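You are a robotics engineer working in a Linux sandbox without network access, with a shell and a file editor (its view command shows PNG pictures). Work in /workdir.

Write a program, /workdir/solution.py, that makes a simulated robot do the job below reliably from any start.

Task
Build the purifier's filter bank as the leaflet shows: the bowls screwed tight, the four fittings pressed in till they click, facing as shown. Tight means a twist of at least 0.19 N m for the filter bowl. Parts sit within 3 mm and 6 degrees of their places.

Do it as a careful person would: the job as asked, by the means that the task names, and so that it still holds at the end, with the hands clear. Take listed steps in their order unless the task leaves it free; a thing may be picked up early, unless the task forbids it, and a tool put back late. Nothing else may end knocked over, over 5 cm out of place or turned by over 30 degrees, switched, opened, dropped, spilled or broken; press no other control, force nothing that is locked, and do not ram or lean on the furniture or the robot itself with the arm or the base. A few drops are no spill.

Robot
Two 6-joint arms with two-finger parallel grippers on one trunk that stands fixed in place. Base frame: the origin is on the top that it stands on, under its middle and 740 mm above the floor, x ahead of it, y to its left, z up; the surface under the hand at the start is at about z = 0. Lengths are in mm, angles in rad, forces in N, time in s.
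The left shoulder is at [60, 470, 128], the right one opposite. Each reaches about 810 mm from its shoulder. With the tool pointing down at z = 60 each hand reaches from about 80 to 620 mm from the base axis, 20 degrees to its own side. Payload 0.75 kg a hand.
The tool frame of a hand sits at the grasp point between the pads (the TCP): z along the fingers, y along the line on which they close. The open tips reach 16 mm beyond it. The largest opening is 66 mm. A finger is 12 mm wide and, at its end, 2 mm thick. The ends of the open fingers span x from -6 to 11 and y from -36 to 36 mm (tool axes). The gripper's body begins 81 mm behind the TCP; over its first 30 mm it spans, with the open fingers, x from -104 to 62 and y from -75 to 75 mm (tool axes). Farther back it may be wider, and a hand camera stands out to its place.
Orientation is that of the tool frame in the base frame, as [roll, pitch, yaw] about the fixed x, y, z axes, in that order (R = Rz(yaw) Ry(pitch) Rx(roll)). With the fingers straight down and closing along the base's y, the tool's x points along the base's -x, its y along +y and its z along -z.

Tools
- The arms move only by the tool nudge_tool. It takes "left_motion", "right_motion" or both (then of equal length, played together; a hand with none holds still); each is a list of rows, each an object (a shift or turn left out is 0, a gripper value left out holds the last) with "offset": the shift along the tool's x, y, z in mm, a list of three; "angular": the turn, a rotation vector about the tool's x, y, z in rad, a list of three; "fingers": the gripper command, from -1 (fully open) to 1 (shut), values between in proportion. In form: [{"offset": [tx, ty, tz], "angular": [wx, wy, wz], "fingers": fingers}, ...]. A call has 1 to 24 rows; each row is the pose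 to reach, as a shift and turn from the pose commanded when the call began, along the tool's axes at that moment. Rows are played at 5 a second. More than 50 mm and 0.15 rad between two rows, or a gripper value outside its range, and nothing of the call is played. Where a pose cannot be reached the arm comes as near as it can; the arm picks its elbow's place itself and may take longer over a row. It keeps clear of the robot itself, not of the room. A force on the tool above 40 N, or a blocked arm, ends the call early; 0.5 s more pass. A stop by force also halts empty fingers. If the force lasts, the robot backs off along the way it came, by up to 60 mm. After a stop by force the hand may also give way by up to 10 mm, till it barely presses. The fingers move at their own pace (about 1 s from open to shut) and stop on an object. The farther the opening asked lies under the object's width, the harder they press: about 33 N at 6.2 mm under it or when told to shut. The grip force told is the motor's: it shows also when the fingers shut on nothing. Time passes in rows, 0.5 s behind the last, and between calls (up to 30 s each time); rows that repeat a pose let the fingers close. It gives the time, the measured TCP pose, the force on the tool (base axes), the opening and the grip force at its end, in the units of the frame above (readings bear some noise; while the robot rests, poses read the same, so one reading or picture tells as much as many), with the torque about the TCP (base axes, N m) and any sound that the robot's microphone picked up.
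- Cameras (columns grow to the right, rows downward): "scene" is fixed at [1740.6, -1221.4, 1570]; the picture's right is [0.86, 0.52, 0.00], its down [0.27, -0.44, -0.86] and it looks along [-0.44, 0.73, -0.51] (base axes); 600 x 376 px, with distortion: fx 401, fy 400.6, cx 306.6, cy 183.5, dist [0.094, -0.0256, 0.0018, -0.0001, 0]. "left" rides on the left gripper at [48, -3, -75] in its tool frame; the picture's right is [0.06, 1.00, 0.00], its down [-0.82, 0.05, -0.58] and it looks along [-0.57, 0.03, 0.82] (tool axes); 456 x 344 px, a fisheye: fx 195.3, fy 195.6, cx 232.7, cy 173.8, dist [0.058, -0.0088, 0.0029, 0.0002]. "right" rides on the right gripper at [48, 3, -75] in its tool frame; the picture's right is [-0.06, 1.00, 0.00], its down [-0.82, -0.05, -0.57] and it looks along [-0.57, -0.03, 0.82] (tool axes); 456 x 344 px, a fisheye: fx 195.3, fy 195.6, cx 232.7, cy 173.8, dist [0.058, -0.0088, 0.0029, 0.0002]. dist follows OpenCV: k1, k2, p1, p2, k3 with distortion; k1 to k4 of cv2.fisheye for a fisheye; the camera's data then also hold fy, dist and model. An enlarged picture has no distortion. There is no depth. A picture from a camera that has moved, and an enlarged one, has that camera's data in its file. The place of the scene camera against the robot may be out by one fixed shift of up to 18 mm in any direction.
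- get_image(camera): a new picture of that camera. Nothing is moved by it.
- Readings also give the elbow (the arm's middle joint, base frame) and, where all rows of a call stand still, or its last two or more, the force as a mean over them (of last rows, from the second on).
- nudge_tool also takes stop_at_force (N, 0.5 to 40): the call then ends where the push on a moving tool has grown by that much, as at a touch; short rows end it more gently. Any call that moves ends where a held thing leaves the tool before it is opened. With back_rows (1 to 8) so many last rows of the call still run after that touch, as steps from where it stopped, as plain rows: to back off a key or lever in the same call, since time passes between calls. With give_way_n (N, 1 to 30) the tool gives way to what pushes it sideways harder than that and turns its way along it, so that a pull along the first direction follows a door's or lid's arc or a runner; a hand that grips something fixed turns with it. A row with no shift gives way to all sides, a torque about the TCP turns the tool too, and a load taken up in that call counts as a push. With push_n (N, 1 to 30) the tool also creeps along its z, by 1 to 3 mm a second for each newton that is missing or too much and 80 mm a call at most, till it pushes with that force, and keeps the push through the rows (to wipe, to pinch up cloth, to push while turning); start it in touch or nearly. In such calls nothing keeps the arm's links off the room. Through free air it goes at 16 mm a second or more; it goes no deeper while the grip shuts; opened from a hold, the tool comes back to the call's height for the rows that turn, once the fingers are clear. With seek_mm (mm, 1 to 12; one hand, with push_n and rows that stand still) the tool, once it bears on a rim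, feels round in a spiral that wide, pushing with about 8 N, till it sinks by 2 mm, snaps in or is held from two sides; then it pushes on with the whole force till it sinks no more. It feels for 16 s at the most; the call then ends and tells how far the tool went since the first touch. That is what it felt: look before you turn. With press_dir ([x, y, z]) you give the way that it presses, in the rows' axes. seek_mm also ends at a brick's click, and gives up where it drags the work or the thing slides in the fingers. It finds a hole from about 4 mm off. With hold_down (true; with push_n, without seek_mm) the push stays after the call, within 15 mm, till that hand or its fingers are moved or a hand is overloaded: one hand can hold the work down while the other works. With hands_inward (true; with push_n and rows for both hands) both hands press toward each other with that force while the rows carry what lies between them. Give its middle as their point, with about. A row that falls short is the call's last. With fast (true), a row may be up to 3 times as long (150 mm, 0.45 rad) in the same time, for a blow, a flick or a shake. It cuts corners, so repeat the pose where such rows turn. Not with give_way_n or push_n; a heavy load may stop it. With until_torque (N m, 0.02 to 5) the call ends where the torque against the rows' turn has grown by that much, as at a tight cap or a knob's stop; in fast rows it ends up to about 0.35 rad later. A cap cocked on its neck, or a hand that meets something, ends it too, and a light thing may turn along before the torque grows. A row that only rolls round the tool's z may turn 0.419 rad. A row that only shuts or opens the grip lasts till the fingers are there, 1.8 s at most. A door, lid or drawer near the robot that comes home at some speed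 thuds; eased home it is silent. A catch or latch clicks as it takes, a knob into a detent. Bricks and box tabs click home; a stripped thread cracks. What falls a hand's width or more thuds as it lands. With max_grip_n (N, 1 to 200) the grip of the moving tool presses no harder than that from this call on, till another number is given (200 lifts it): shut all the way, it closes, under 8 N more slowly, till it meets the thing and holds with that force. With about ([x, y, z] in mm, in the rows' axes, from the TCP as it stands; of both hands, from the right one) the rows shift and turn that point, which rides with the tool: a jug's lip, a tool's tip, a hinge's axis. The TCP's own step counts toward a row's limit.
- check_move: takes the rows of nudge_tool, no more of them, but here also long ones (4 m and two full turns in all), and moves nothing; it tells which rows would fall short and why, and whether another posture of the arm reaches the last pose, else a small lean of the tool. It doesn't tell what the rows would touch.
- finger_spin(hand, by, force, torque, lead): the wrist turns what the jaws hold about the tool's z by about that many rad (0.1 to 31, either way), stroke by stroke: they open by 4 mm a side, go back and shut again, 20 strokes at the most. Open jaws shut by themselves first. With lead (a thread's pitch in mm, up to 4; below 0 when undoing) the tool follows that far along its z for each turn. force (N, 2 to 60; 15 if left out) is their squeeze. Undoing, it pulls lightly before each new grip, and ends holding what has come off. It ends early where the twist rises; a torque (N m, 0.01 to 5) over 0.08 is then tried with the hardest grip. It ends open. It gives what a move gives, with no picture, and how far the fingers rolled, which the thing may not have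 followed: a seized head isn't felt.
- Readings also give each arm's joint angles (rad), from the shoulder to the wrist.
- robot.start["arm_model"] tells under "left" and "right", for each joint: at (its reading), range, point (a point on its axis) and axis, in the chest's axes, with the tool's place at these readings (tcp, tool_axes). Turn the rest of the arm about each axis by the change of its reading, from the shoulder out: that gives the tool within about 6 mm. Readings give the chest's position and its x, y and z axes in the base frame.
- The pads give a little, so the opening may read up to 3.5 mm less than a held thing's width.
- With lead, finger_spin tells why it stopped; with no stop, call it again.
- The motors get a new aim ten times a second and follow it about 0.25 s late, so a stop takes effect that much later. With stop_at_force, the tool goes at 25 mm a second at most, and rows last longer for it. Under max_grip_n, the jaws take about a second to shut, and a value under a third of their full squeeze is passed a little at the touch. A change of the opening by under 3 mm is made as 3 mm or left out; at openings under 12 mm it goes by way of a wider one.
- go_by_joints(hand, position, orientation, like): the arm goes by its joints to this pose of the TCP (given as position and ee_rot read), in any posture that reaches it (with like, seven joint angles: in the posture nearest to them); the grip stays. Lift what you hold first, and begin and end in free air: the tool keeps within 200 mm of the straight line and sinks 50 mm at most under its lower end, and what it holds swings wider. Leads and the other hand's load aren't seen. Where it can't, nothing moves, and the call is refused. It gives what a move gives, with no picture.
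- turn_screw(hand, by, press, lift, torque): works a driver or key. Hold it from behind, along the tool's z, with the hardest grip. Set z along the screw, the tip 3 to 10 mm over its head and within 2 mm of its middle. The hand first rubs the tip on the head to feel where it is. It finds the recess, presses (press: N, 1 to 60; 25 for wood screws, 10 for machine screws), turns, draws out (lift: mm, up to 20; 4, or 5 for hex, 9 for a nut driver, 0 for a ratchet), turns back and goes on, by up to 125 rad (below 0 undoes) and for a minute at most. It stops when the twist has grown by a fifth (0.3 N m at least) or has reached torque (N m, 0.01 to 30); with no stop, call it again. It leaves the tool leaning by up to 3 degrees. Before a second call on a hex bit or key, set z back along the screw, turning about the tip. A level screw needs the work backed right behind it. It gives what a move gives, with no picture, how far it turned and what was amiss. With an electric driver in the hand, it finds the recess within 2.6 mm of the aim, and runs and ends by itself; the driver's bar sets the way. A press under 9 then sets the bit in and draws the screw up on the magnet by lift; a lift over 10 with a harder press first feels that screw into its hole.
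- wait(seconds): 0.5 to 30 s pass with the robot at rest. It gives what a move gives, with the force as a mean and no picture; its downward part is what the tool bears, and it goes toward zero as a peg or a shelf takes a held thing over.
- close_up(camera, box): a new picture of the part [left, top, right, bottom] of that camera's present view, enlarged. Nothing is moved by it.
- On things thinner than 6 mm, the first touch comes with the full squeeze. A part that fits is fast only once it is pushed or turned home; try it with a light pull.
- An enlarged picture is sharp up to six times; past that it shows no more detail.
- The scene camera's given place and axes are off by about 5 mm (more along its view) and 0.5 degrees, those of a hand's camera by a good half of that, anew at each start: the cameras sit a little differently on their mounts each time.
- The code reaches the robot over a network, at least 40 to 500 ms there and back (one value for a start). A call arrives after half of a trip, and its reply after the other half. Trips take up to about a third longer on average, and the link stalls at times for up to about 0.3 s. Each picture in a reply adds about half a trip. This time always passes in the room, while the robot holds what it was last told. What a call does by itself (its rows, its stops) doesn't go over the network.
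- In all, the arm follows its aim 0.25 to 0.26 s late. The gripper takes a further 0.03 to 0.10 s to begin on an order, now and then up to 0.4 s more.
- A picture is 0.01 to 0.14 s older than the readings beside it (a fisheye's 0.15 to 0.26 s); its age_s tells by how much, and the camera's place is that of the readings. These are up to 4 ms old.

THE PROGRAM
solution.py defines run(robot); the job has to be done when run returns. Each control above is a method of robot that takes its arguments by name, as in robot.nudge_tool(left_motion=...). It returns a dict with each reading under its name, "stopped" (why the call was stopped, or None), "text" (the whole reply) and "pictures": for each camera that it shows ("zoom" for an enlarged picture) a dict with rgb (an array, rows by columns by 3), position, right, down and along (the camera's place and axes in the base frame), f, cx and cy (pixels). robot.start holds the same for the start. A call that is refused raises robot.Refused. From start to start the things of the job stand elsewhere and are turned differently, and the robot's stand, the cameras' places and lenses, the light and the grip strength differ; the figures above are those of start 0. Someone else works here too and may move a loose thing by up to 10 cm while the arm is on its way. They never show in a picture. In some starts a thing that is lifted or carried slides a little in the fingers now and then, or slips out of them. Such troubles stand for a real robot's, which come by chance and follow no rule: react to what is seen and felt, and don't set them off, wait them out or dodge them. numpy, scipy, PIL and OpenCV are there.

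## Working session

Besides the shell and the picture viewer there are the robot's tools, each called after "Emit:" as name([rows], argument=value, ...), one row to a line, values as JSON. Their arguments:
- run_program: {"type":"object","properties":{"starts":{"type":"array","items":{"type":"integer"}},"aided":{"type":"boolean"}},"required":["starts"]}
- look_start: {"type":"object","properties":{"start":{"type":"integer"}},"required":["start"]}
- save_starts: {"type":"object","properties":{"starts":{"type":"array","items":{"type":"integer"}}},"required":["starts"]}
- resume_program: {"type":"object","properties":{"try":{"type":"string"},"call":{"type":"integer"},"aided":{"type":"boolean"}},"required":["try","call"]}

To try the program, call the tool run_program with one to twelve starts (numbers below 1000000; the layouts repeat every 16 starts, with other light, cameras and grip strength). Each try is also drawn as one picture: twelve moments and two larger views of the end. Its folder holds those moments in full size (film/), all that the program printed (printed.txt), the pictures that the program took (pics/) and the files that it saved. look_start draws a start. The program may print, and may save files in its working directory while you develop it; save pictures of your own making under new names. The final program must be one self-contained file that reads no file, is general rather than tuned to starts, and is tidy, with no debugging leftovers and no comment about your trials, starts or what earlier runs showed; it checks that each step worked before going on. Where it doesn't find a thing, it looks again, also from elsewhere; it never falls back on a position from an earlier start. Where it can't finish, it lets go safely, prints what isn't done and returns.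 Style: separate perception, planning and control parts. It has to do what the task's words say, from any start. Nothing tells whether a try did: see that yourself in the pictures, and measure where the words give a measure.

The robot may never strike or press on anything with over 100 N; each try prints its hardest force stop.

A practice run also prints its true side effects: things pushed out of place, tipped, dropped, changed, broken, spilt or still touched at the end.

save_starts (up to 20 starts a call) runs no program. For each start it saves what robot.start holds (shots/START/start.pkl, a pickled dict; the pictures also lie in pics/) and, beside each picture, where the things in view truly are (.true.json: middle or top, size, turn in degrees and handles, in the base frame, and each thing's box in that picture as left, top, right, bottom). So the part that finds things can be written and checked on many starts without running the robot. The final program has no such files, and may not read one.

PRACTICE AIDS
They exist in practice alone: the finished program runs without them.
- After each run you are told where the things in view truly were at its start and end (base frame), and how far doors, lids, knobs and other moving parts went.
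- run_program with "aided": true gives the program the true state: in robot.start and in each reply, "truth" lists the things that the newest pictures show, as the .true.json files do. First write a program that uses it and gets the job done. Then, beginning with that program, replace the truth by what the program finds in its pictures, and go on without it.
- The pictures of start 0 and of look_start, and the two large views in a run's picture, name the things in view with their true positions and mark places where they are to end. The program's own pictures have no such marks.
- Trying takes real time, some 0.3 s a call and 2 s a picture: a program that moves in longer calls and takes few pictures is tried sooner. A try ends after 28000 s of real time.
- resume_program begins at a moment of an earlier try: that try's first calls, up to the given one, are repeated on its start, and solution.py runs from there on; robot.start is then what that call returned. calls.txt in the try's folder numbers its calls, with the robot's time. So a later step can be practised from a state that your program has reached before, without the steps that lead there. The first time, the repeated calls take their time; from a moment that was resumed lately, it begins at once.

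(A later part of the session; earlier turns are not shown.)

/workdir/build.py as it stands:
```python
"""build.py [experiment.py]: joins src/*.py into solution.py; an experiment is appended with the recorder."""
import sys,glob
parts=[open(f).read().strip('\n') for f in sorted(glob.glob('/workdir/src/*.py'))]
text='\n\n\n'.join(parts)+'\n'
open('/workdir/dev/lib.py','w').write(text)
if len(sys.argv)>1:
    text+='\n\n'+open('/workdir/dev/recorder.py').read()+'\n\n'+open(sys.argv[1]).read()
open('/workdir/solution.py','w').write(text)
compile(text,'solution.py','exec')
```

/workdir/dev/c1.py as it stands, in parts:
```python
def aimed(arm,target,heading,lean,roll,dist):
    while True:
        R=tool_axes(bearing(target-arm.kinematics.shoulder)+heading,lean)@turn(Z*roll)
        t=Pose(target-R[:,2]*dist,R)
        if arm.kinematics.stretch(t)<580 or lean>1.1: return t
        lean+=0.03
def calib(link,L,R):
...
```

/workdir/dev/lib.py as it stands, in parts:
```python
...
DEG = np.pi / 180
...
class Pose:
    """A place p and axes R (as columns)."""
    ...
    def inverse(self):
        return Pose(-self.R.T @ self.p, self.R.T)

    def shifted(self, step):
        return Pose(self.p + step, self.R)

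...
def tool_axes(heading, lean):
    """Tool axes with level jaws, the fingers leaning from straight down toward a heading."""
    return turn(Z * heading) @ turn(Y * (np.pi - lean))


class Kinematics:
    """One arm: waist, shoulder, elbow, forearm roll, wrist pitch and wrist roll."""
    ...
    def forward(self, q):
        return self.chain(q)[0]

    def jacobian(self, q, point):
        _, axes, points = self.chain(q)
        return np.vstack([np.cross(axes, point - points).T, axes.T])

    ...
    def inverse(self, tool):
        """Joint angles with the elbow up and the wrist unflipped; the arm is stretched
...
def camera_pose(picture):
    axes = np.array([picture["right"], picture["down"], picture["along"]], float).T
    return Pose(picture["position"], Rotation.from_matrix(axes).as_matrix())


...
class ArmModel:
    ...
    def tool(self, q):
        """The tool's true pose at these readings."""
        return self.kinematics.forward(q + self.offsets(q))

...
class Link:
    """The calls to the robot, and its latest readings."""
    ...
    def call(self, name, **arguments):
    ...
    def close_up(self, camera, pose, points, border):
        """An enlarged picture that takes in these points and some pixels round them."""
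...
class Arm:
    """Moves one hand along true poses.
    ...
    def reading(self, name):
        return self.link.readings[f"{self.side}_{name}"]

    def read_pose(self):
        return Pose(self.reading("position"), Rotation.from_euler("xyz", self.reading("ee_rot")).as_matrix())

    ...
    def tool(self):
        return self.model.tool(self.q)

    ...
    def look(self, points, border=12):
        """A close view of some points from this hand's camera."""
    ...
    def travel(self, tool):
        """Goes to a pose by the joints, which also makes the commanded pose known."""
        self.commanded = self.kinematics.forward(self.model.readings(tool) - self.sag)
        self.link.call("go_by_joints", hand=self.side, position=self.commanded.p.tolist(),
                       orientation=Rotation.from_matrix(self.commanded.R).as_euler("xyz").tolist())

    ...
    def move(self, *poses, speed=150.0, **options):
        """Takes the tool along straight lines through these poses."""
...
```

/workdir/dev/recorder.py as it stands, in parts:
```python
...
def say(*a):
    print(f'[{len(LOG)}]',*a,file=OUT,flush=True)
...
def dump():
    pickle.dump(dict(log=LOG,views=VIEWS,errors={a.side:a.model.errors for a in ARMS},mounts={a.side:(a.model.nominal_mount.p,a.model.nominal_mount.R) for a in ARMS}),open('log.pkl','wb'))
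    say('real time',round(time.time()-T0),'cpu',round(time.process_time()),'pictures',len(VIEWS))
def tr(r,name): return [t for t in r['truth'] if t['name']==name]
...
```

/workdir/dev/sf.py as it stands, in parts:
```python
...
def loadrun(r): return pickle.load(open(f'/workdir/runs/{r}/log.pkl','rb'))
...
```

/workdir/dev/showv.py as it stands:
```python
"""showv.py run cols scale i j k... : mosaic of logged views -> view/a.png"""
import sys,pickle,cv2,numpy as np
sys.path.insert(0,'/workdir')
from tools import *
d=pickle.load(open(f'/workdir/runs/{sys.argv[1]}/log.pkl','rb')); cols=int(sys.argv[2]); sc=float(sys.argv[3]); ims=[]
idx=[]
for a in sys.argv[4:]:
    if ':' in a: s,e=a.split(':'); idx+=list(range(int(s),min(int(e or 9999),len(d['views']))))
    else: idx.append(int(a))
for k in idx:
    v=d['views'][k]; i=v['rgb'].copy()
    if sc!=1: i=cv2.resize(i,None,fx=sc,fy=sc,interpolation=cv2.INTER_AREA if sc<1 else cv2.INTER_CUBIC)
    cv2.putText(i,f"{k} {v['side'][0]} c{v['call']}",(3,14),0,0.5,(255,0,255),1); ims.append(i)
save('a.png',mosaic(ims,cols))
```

```bash
cd /workdir && grep 'turn foot\|start foot' runs/011_start4/out.txt | tail -22 | cut -c1-150; echo == 14; grep -v ' q \[\|search' runs/011_start14/out.txt | grep -v 'turn foot\|start foot\|STOPPED' | cut -c1-200 | sed 's/stopped in row 2 (left hand)://; s/the commanded pose is now the measured one//' | head -75; python3 dev/showv.py 011_start4 5 0.64 12:32
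```

```text
[212] turn foot [ 0.8   0.71 29.92] tilt [-0.04 -0.24] yaw 64 F [5.3, 3.1, 2.1] [-0.25, 0.29, 0.08] op 52.9
[213] turn foot [ 0.37  1.14 29.88] tilt [-0.06 -0.4 ] yaw 46 F [4.1, 3.3, 2.3] [-0.19, 0.17, 0.09] op 52.9
[214] turn foot [ 0.43  1.73 29.91] tilt [-0.21 -0.6 ] yaw 28 F [5.1, 6.5, 0.0] [-0.18, 0.11, 0.05] op 52.9
[215] turn foot [-1.06 -0.21 29.55] tilt [-0.06 -0.07] yaw 10 F [-4.6, -6.2, -0.6] [-0.09, -0.13, 0.04] op 52.9
[216] turn foot [-1.18  0.22 29.46] tilt [-0.09 -0.15] yaw -8 F [-4.0, -4.8, -0.4] [-0.12, -0.24, 0.1] op 52.9
[217] turn foot [-1.12  0.59 29.01] tilt [-0.2  -0.28] yaw -26 F [-3.1, -4.5, 0.7] [-0.16, -0.15, 0.07] op 52.9
[223] start foot [-0.13  0.76 30.3 ] tilt [-0.04 -0.11] yaw 82 F [0.1, -0.1, 0.3] [-0.1, 0.24, 0.03] op 51.4
[224] turn foot [ 0.25  1.99 29.84] tilt [-0.14 -0.55] yaw 63 F [6.3, 6.6, 2.1] [-0.23, 0.48, 0.09] op 51.4
[225] turn foot [ 0.47  2.15 29.8 ] tilt [-0.28 -0.64] yaw 46 F [5.2, 6.7, 1.3] [-0.29, 0.17, 0.12] op 51.4
[226] turn foot [ 0.67  1.57 29.81] tilt [-0.34 -0.51] yaw 28 F [5.0, 8.2, -0.2] [-0.1, -0.13, 0.04] op 51.4
[227] turn foot [ 1.04  1.41 29.6 ] tilt [-0.58 -0.51] yaw 10 F [-2.5, -3.0, 1.7] [-0.33, -0.05, 0.07] op 51.4
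[228] turn foot [ 1.21  0.96 29.41] tilt [-0.62 -0.37] yaw -8 F [-1.7, -2.4, 1.3] [-0.37, 0.01, 0.08] op 51.4
[229] turn foot [ 0.9   0.45 29.23] tilt [-0.33 -0.12] yaw -26 F [-2.1, -3.8, 1.4] [-0.19, -0.13, 0.09] op 51.4
[235] start foot [ 0.05  0.43 29.21] tilt [-0.18 -0.04] yaw 82 F [-5.8, -4.8, -0.3] [0.21, -0.37, -0.1] op 52.9
[236] turn foot [ 0.31  1.96 29.11] tilt [-0.03 -0.35] yaw 64 F [4.7, 4.1, 1.6] [-0.23, 0.08, 0.08] op 52.9
[237] turn foot [ 0.72  1.91 28.98] tilt [-0.16 -0.37] yaw 46 F [4.9, 5.1, 1.5] [-0.21, -0.09, 0.06] op 52.9
[238] turn foot [ 1.01  1.75 28.9 ] tilt [-0.23 -0.24] yaw 28 F [5.0, 6.0, 0.4] [-0.03, -0.13, 0.04] op 52.9
[239] turn foot [ 0.92  1.23 28.65] tilt [-0.21 -0.06] yaw 10 F [-1.6, -3.4, -0.4] [0.15, -0.18, 0.26] op 52.9
[240] turn foot [-1.59  1.61 28.65] tilt [-0.07  0.11] yaw -7 F [-3.8, -4.8, 1.4] [0.38, 0.08, 0.64] op 52.9
[241] turn foot [-2.01  1.23 28.67] tilt [0.17 0.22] yaw -25 F [-3.9, -5.2, 1.2] [0.21, 0.06, 0.61] op 52.9
[247] start foot [ 0.04  1.04 29.81] tilt [-0.1  -0.14] yaw 82 F [1.5, 2.5, 0.4] [0.03, -0.05, 0.02] op 52.5
[248] turn foot [ 1.57  1.02 29.59] tilt [-0.35 -0.52] yaw 65 F [7.1, 4.9, 3.1] [-0.19, 0.76, 0.69] op 51.4
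== 14
[28] left [-1.47  0.46 -0.66  2.49 -1.09  1.6  -0.04  0.02] [ 1.1  -0.34 -6.98] [-0.18  0.06  0.04]
[28] right [-0.38 -0.03  0.25 -0.47  0.74 -2.14 -0.06  0.07] [ 4.06  0.99 -3.84] [ 0.01  0.21 -0.07]
[30] outlet elbow seen [524.11 249.37   5.86] 89.7 179 0.13
[33] at grasp [-0.37  0.43 -0.66]
[34] gripped 14.6 33.0 [-0.25  0.41 -0.73]
[37] in hand [-0.93 -0.24 -3.68  0.24 -2.25  0.18] 102 0.31 head [ 0.48  0.31  0.36  0.02 -0.01  0.03] 48 0.52
[38] hover foot [-1.53  1.16 42.14] tilt [ 0.48 -0.1 ] F [-4.8, 4.5, -1.1] op 14.6 t 67.8
[39] hover foot [ 1.05 -0.62 41.75] tilt [-0.3  0.1] F [0.0, 1.0, 8.8] op 14.6 t 68.8
[40] TEXT ['the left tool went since the first touch: [6.2, -1.6, -19.7]', 'heard: snap', ' it sank and bears again, or is held from two sides; the commanded pose is now t
[40] seek time 78.3
[40] sought foot [ 8.43 -4.47 22.28] tilt [-2.7  3.3] F [2.6, -2.8, 2.4] op 14.8 t 78.3
[41] in hand [-1.02  0.49 -0.7  -0.06 -1.15 -0.23] 92 0.27 head [-0.63  0.11 -0.01 -0.   -0.    0.07] 18 0.17
[45] TRUTH []
[49] flush stopper seen [520.96 195.7    6.2 ] 88.6 125 0.23
[52] at grasp [-0.15 -0.53 -0.18]
[53] gripped 16.5 33.1 [ 0.33 -0.24 -0.39]
[56] in hand [-1.5   0.06  2.37 -0.09 -0.59  0.1 ] 71 0.51 head [ 0.69  0.67 -0.42 -0.02  0.05  0.07] 112 0.23
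[57] hover foot [ 0.54  1.76 42.01] tilt [ 0.37 -0.08] F [-3.2, 3.6, -0.6] op 16.5 t 100.0
[58] hover foot [ 2.44  1.68 41.32] tilt [-0.16  0.02] F [3.2, -4.4, 1.2] op 16.5 t 101.0
[59] TEXT ['the left tool went since the first touch: [4.4, -14.9, -15.1]', 'heard: snap', ' it sank and bears again, or is held from two sides; the commanded pose is now 
[59] seek time 116.6
[59] sought foot [  8.6  -18.02  23.9 ] tilt [-2.76  4.16] F [2.7, -2.9, 2.0] op 16.5 t 116.6
[60] in hand [-0.82 -0.3  -0.62  0.36  2.22 -0.41] 53 0.55 head [-0.4   0.47  0.38  0.01 -0.02 -0.24] 92 0.12
[64] TRUTH []
[68] core tube seen [355.43 207.87   3.69] 0.0 124 0.69
[71] at grasp [-0.4  -0.63  0.39]
[72] gripped 16.7 32.9 [-0.66 -0.03 -1.2 ]
[75] in hand [-0.5  -0.5  -0.02  0.1   0.01 -0.1 ] 78 0.64 head [-0.07 -0.43  0.07  0.01 -0.02 -0.01] 258 0.28
[76] hover foot [ 0.57  4.35 42.23] tilt [ 0.47 -0.68] F [-1.5, 0.3, 0.8] op 16.7 t 138.0
[77] hover foot [-0.15  3.89 41.36] tilt [ 0.32 -0.64] F [2.7, -4.4, -0.6] op 16.7 t 139.1
[78] TEXT ['the left tool went since the first touch: [-7.4, -7.6, -1.1]']
[78] seek time 156.1
[78] sought foot [ -4.81 -10.06  24.08] tilt [-2.13  2.46] F [5.9, -5.7, 11.5] op 16.7 t 156.1
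[79] in hand [-0.6   0.61 -0.14 -0.43  1.45  0.45] 83 0.72 head [ 0.72  1.35  0.83 -0.03  0.01 -0.55] 194 0.22
[84] TRUTH [('core tube', [381.0, -33.0, 73.0], 81.0, 0, [25.0, 121.0])]
[86] rubber seal seen [439.27 201.79   0.29] 0.0 201 0.09
[91] at grasp [ 2.28 -1.22  4.67]
[92] gripped 44.7 3.3 [ 2.59 -0.83  4.67]
[95] in hand [-0.75  0.86  2.05 -0.63 -1.36  0.6 ] 76 0.2 head [-1.07  0.51  0.28 -0.02 -0.01  0.58] 221 0.26
[95] tube top [  0.23  -0.09 120.66] 61 0.44
[96] hover foot [ -1.46   0.25 124.21] tilt [ 0.07 -0.53] F [-2.3, 2.6, -3.2] op 0.0 t 183.4
[97] hover foot [ -0.35  -0.62 123.25] tilt [-0.17 -0.08] F [5.4, -8.4, 1.1] op 0.0 t 184.4
[98] try foot [ -0.    -1.01 116.01] tilt [0.   0.24] F [1.7, -2.0, 3.6] op 0.0 t 185.7
[99] down foot [ 10.63 -12.26 111.31] tilt [-3.36  5.66] F [7.9, -8.9, 29.7] op 0.0 t 187.5
[100] in hand [ 0.39 -0.29 -2.1   0.3   2.64 -0.29] 55 0.18 head [ 0.61  0.93  0.49 -0.02  0.01 -0.05] 227 0.27
[103] TEXT ['heard: thud']
[105] TRUTH []
[109] carbon cartridge seen [ 467.09 -419.31    5.29] 0.0 149 0.72
[114] at grasp [ 0.42 -0.96  2.36]
[115] gripped 37.1 33.0 [ 0.12 -0.45  2.55]
[118] in hand [-0.78 -0.34  1.14 -0.02 -0.5  -0.03] 93 0.78 head [ 0.26 -0.89  0.1   0.   -0.01  0.02] 181 0.24
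[118] tube top [  0.18  -0.17 121.01] 31 0.26
[119] hover foot [ -0.42  -0.49 128.3 ] tilt [ 0.45 -0.  ] F [1.1, 1.7, -0.9] op 36.8 t 217.2
[120] hover foot [  1.03   0.75 126.09] tilt [-0.09 -0.06] F [3.4, 4.8, 1.6] op 36.8 t 218.2
[121] try foot [  1.09  -0.17 115.51] tilt [-0.18  0.17] F [4.9, 6.0, 1.2] op 36.8 t 219.6
[122] down foot [ 5.61  6.44 46.19] tilt [-1.37 -1.37] F [3.3, 4.0, 14.9] op 36.5 t 221.9
[123] in hand [ 1.92  0.99 -1.72 -0.64  0.74  0.66] 107 0.45 head [ 0.45 -0.25  0.38  0.01 -0.    1.31] 191 0.21
[128] TRUTH [('carbon cartridge', [439.0, 21.0, 49.0], -9.0, 99, [20.0, 78.0])]
[130] end cap seen [ 548.01 -259.74    3.88] 0.0 243 0.91
[133] at grasp [-0.23  0.63  0.04]
[134] gripped 32.9 33.2 [ 0.28  1.24 -0.37]
[137] in hand [-0.78 -0.42  0.27  0.17 -0.36 -0.09] 92 0.9 head [-0.51  0.82  0.78  0.07  0.01  0.62] 220 0.2
[137] tube top [  1.13  -0.06 121.25] 9 0.44
[138] hover foot [ -0.04  -0.45 125.27] tilt [0.07 0.2 ] F [-1.2, -2.3, 0.9] op 32.9 t 242.5
[139] hover foot [ -0.84   0.82 124.85] tilt [ 0.15 -0.11] F [2.0, 3.1, 2.0] op 32.9 t 243.5
[140] seek time 256.2
[140] sought foot [ 0.44  2.15 51.55] tilt [-0.48 -0.69] F [0.6, -0.4, 1.9] op 32.9 t 256.2
[141] in hand [-0.02 -0.07  0.09  0.1   0.13 -0.08] 139 0.76 head [ 0.03 -0.03 -0.26  0.    0.01  0.  ] 130 0.12
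[146] TRUTH [('end cap', [386.0, -23.0, 47.0], 121.0, 19, [34.0, 60.0])]
[148] filter bowl seen [ 384.38 -258.92    4.84] 0.0 196 0.64
[151] at grasp [0.05 0.84 0.5 ]
[152] gripped 52.9 33.2 [ 0.55  0.75 -0.01]
[155] in hand [-0.48 -0.79 -0.38  0.25 -0.39 -0.24] 136 0.65 head [1.87 0.   0.17 0.02 0.01 0.44] 146 0.22
[156] hover foot [  0.73   1.47 125.92] tilt [0.28 0.42] F [-1.4, -3.2, -1.4] op 52.9 t 275.1
[157] hover foot [  0.61   0.4  126.6 ] tilt [0.13 0.25] F [3.1, 4.8, 1.1] op 52.9 t 276.1
```

View /workdir/view/a.png

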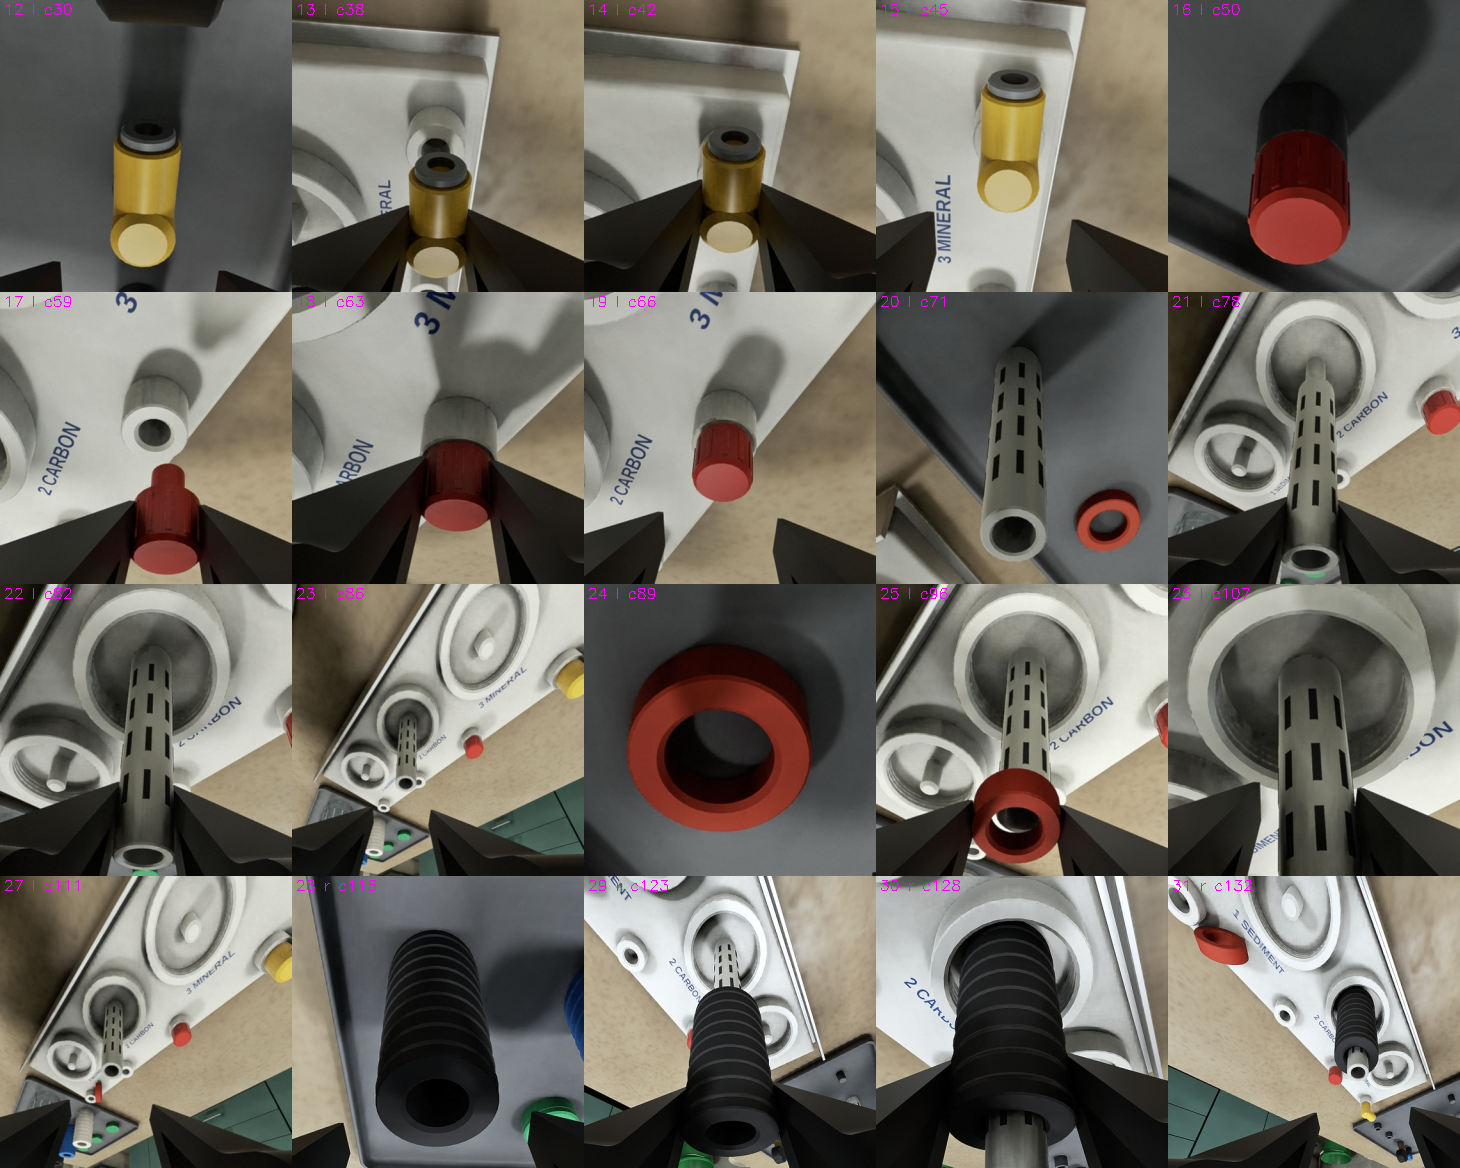

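```bash
cd /workdir
cat > dev/t18.py <<'E'
from sf import *
d=loadrun(sys.argv[1]); side=sys.argv[2]; K=Kinematics([60,470 if side=='left' else -470,128])
for i in range(int(sys.argv[3]),int(sys.argv[4])):
    n,k,r,c,dt=d['log'][i]
    if n!='nudge_tool': continue
    cn=d['log'][i+1][3][side]
    q=K.inverse(Pose(r[side+'_position'],Rotation.from_euler('xyz',r[side+'_ee_rot']).as_matrix())); u=K.inverse(Pose(*cn))
    J=K.jacobian(q,K.forward(q).p); tau=J[:3].T@r[side+'_wrist_force']/1000+J[3:].T@r[side+'_ft_torque']
    print(i+1,len(k[side+'_motion']),'q-u',(q-u)*1000//1,'tau',tau,'F',r[side+'_wrist_force'],'p',r[side+'_position'])
E
cd dev; python3 t18.py 010_start0 left 261 283;  python3 t18.py 010_start0 left 38 46
```

```text
262 3 q-u [  0.  25.   6.  -1. -14.   0.] tau [-0.11 -0.45 -1.35 -0.2  -1.03 -0.01] F [3.2, -3.4, 0.3] p [461.3, 90.0, 92.0]
263 2 q-u [-5.  4.  4.  5. -8. -9.] tau [-0.3  -0.64 -0.6  -0.24 -0.22 -0.07] F [0.3, -1.2, 1.1] p [460.3, 91.3, 89.9]
264 2 q-u [-6.  7.  2.  8.  2. -5.] tau [ 0.2  -0.04 -0.    0.12  0.06  0.02] F [0.3, 0.3, 0.2] p [460.0, 91.7, 87.5]
265 3 q-u [-6. -4.  1.  3.  1. -4.] tau [ 0.54 -7.74 -4.76 -0.48 -0.35 -0.01] F [1.7, -0.1, 14.6] p [460.9, 90.5, 85.6]
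266 2 q-u [-3. 26. 10.  3.  0. -3.] tau [-0.64  0.72  1.27 -0.04  0.75  0.02] F [-3.6, 1.8, -1.2] p [460.2, 91.7, 93.5]
267 2 q-u [-3.  7. -3.  4.  6. -2.] tau [ 0.69 -0.85 -0.9   0.18 -0.32 -0.01] F [2.3, -0.4, 1.7] p [461.3, 91.2, 91.1]
268 2 q-u [-2. 24. -4.  4.  4. -1.] tau [ 0.32 -0.43 -1.09 -0.02 -0.68  0.02] F [3.3, -2.2, 0.7] p [461.8, 91.1, 90.2]
269 4 q-u [-1. -6.  0.  0.  1. -3.] tau [ 0.37 -8.97 -5.53 -0.6  -0.46  0.01] F [1.6, -0.4, 16.8] p [461.2, 90.9, 85.5]
270 3 q-u [ 1. 23. 17.  0. -8. -4.] tau [-0.14  1.36  1.77  0.14  0.83  0.01] F [-3.5, 2.9, -2.4] p [460.0, 92.4, 91.5]
271 2 q-u [ 1.  4. 12.  0.  1. -5.] tau [-0.44  0.56  1.84  0.02  1.26 -0.03] F [-5.7, 4.1, -0.8] p [460.9, 91.4, 90.5]
272 2 q-u [-1.  3.  5.  1.  1. -1.] tau [-0.07 -1.05 -1.01 -0.12 -0.31  0.01] F [1.4, -1.4, 2.0] p [460.3, 92.1, 88.1]
273 3 q-u [-1. -4. -3.  0.  4. -3.] tau [ 0.58 -7.76 -4.71 -0.42 -0.36 -0.02] F [1.4, 0.2, 14.5] p [461.8, 90.4, 85.5]
274 3 q-u [-3. 43. 16.  5. -1. -8.] tau [-0.11  1.23  0.99  0.08  0.21  0.01] F [-1.2, 0.8, -2.4] p [459.1, 92.2, 91.5]
275 2 q-u [-6.  5. -1.  4.  9. -4.] tau [-0.01 -0.33 -0.19 -0.03  0.07  0.02] F [0.2, -0.1, 0.8] p [460.0, 90.1, 91.1]
276 2 q-u [-4. 23. -3. -2. 10.  1.] tau [-0.26 -0.62 -1.01 -0.21 -0.52  0.02] F [2.0, -2.4, 1.1] p [461.3, 91.3, 90.4]
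277 4 q-u [ 1. -2. -9.  0. 12. -4.] tau [ 0.8  -8.05 -4.81 -0.38 -0.31 -0.02] F [1.5, 0.7, 15.1] p [462.6, 90.8, 85.5]
278 2 q-u [-2. -4. -9.  2. 11. -2.] tau [ 0.43 -7.79 -4.3  -0.47  0.03 -0.05] F [-0.1, 1.2, 14.8] p [462.7, 90.7, 85.5]
279 4 q-u [ -2. -10.   2.  -4. -15.  -1.] tau [-0.29 -5.53 -3.65 -0.59 -0.68  0.02] F [0.7, -1.4, 9.7] p [462.7, 90.7, 85.5]
280 4 q-u [ -2. -22.  -7.  -7. -14.  -4.] tau [ 0.23 -8.17 -5.61 -0.67 -1.23  0.01] F [2.4, -1.8, 14.2] p [462.3, 91.2, 85.3]
281 4 q-u [ -2. -33. -17. -11. -13.  -2.] tau [-0.6  -9.26 -6.   -1.04 -1.1   0.01] F [0.5, -2.1, 16.1] p [462.1, 91.3, 85.2]
282 4 q-u [ -2. -44. -26. -14. -14.  -2.] tau [  0.78 -16.68 -11.91  -1.22  -2.67   0.04] F [7.4, -5.0, 29.5] p [461.9, 91.5, 85.0]
283 4 q-u [  0. -61. -29.  -5. -12.  -2.] tau [  1.56 -15.53  -9.69  -0.68  -1.38   0.05] F [3.2, 0.9, 27.8] p [461.5, 97.3, 80.1]
39 2 q-u [-6. 50.  0.  4.  2. -6.] tau [-0.19 -0.45 -2.06 -0.12 -1.69 -0.01] F [4.9, -7.8, 1.1] p [402.4, -33.9, 144.6]
40 2 q-u [ -4.  47.   1.   3.   6. -11.] tau [ 0.43 -0.64 -2.27  0.05 -1.76 -0.02] F [6.0, -7.6, 1.5] p [401.7, -32.9, 142.5]
41 2 q-u [-4. 10. -2. -1.  9. -2.] tau [-0.17 -0.29  0.43 -0.    0.56  0.01] F [-1.9, 2.3, 0.5] p [401.4, -33.3, 141.6]
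42 3 q-u [-2. 11. -5. -4.  4.  4.] tau [ 0.03 -1.06 -0.75 -0.06 -0.2  -0.04] F [0.3, -0.4, 1.8] p [403.4, -34.3, 132.9]
43 4 q-u [ 0. 11. -9. -5. 11.  5.] tau [-0.37 -1.35 -1.12 -0.16 -0.35 -0.02] F [0.4, -1.7, 2.4] p [403.7, -34.0, 117.2]
44 4 q-u [ -2.   1. -10.  -6.  -2.   3.] tau [-0.65 -3.46 -1.23 -0.29  0.18 -0.02] F [-3.8, 3.6, 5.2] p [403.3, -33.7, 116.5]
45 4 q-u [ -2. -12. -24.  -7.  -5.   3.] tau [ -0.38 -10.8   -7.76  -0.39  -2.27   0.03] F [2.5, -4.7, 17.8] p [403.2, -33.6, 116.4]
46 4 q-u [ -3. -33. -34.  -6. -15.   3.] tau [ -0.36 -12.83  -9.19  -0.47  -2.96   0.02] F [2.4, -4.6, 20.3] p [402.5, -32.9, 116.1]
```

```bash
cd /workdir
cd dev; python3 t18.py 011_start4 left 39 45 | cut -c1-60,105-; python3 t18.py 011_start4 left 61 66| cut -c1-60,105-;  python3 t18.py 011_start4 right 145 150| cut -c1-60,105-
cd ..; cat dev/c1.py > dev/e7.py; cat >> dev/e7.py <<'E'
def wide(arm):
    pic=arm.link.call('close_up',camera=arm.side,box=[112,4,352,204])['pictures']['zoom']
    arm.link.close_up=lambda *a: pic
    try: return arm.look(np.zeros(3))
    finally: del arm.link.close_up
@recorded
def run(robot):
    link=Link(robot); L=Arm(link,'left'); R=Arm(link,'right')
    head=calib(link,L,R)
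    pickle.dump((robot.start['truth'],head.p,head.R),open('truth.pkl','wb'))
    sc=robot.start['pictures']['scene']
    pic=link.close_up('scene',camera_pose(sc),np.array([[x,y,z] for x in (60,650) for y in (-330,330) for z in (0,280)]),3)
    pickle.dump(pic,open('scene.pkl','wb'))
    for arm,sg in ((L,1),(R,-1)):
        arm.move(Pose([420,sg*330,300],tool_axes(-sg*1.9,.55)),speed=230,rest=2); wide(arm); arm.look(np.array([[x,y,z] for x,z in ((350,0),(260,0),(100,265),(200,265)) for y in (-250,250)]),3)
        for x,y in ((400,260),(560,260),(560,450),(400,470)):
            arm.move(aimed(arm,np.array([x,sg*y,0.]),0,.2,0,290),speed=230,rest=2); wide(arm)
        r=link.call('get_image',camera=arm.side); pickle.dump(r['truth'],open(f'truth_{arm.side}.pkl','wb'))
    if abs(tr(robot.start,'filter head')[0]['centre'][1]+38)<1:
        a=Pose([430,40,270],tool_axes(-90*DEG,50*DEG)); b=Pose([430,-40,270],tool_axes(90*DEG,40*DEG))
        L.travel(a.shifted(-60*a.axis)); R.travel(b.shifted(-60*b.axis)); L.move(a,opening=16); R.move(b,opening=16)
        for y in (10,20,30,40,50,60,70,80,100):
            s=R.commanded.inverse()@R.commanded.shifted(Y*y)
            r=link.call('check_move',right_motion=[{'offset':s.p.tolist()}]); say(y,r['text'])
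        for y in (-20,0,5,10):
            R.move(b.shifted(Y*(y+40))); say(y,R.tool.p,L.tool.p,R.read_pose().p,L.read_pose().p,R.reading('wrist_force')); wide(R)
E
python3 build.py dev/e7.py
```

```text
40 2 q-u [ 1.  7. -7. -5.  6.  3.] tau [ 0.48 -5.63 -3.29 -0, 81.2, 79.6]
41 2 q-u [ 1. 27. -2. -2.  3.  3.] tau [-0.6  -0.91 -0.46 -04, 84.1, 66.4]
43 2 q-u [ 1. 26. -1. -2.  2.  1.] tau [-0.46  0.29  0.12 -0.4, 84.2, 66.4]
44 4 q-u [ 1. 61. -3. -8. 10.  4.] tau [ 0.48  1.33  0.76  0, 84.2, 100.3]
62 2 q-u [ 0. 22. 11.  3. -4.  1.] tau [-0.13 -0.01  0.12  07, 3.1, 57.5]
64 2 q-u [ 0. 22. 11.  8. -3. -1.] tau [ 0.18  0.76  1.06  01, 3.7, 57.1]
65 4 q-u [ 1. 53. 15.  1. -1.  4.] tau [-0.09  1.44  1.02  03, 5.0, 89.3]
146 2 q-u [-1. 28.  2.  1.  2. -3.] tau [ 0.27 -1.15 -0.08  .4, -39.0, 131.5]
148 2 q-u [-1. 28.  2.  2.  9. -1.] tau [ 0.19 -0.03 -0.26  , -39.7, 131.2]
149 4 q-u [  -8.  203. -173.    7.  104.   -8.] tau [ 0.24  -2.9] p [398.3, -39.1, 167.6]
```

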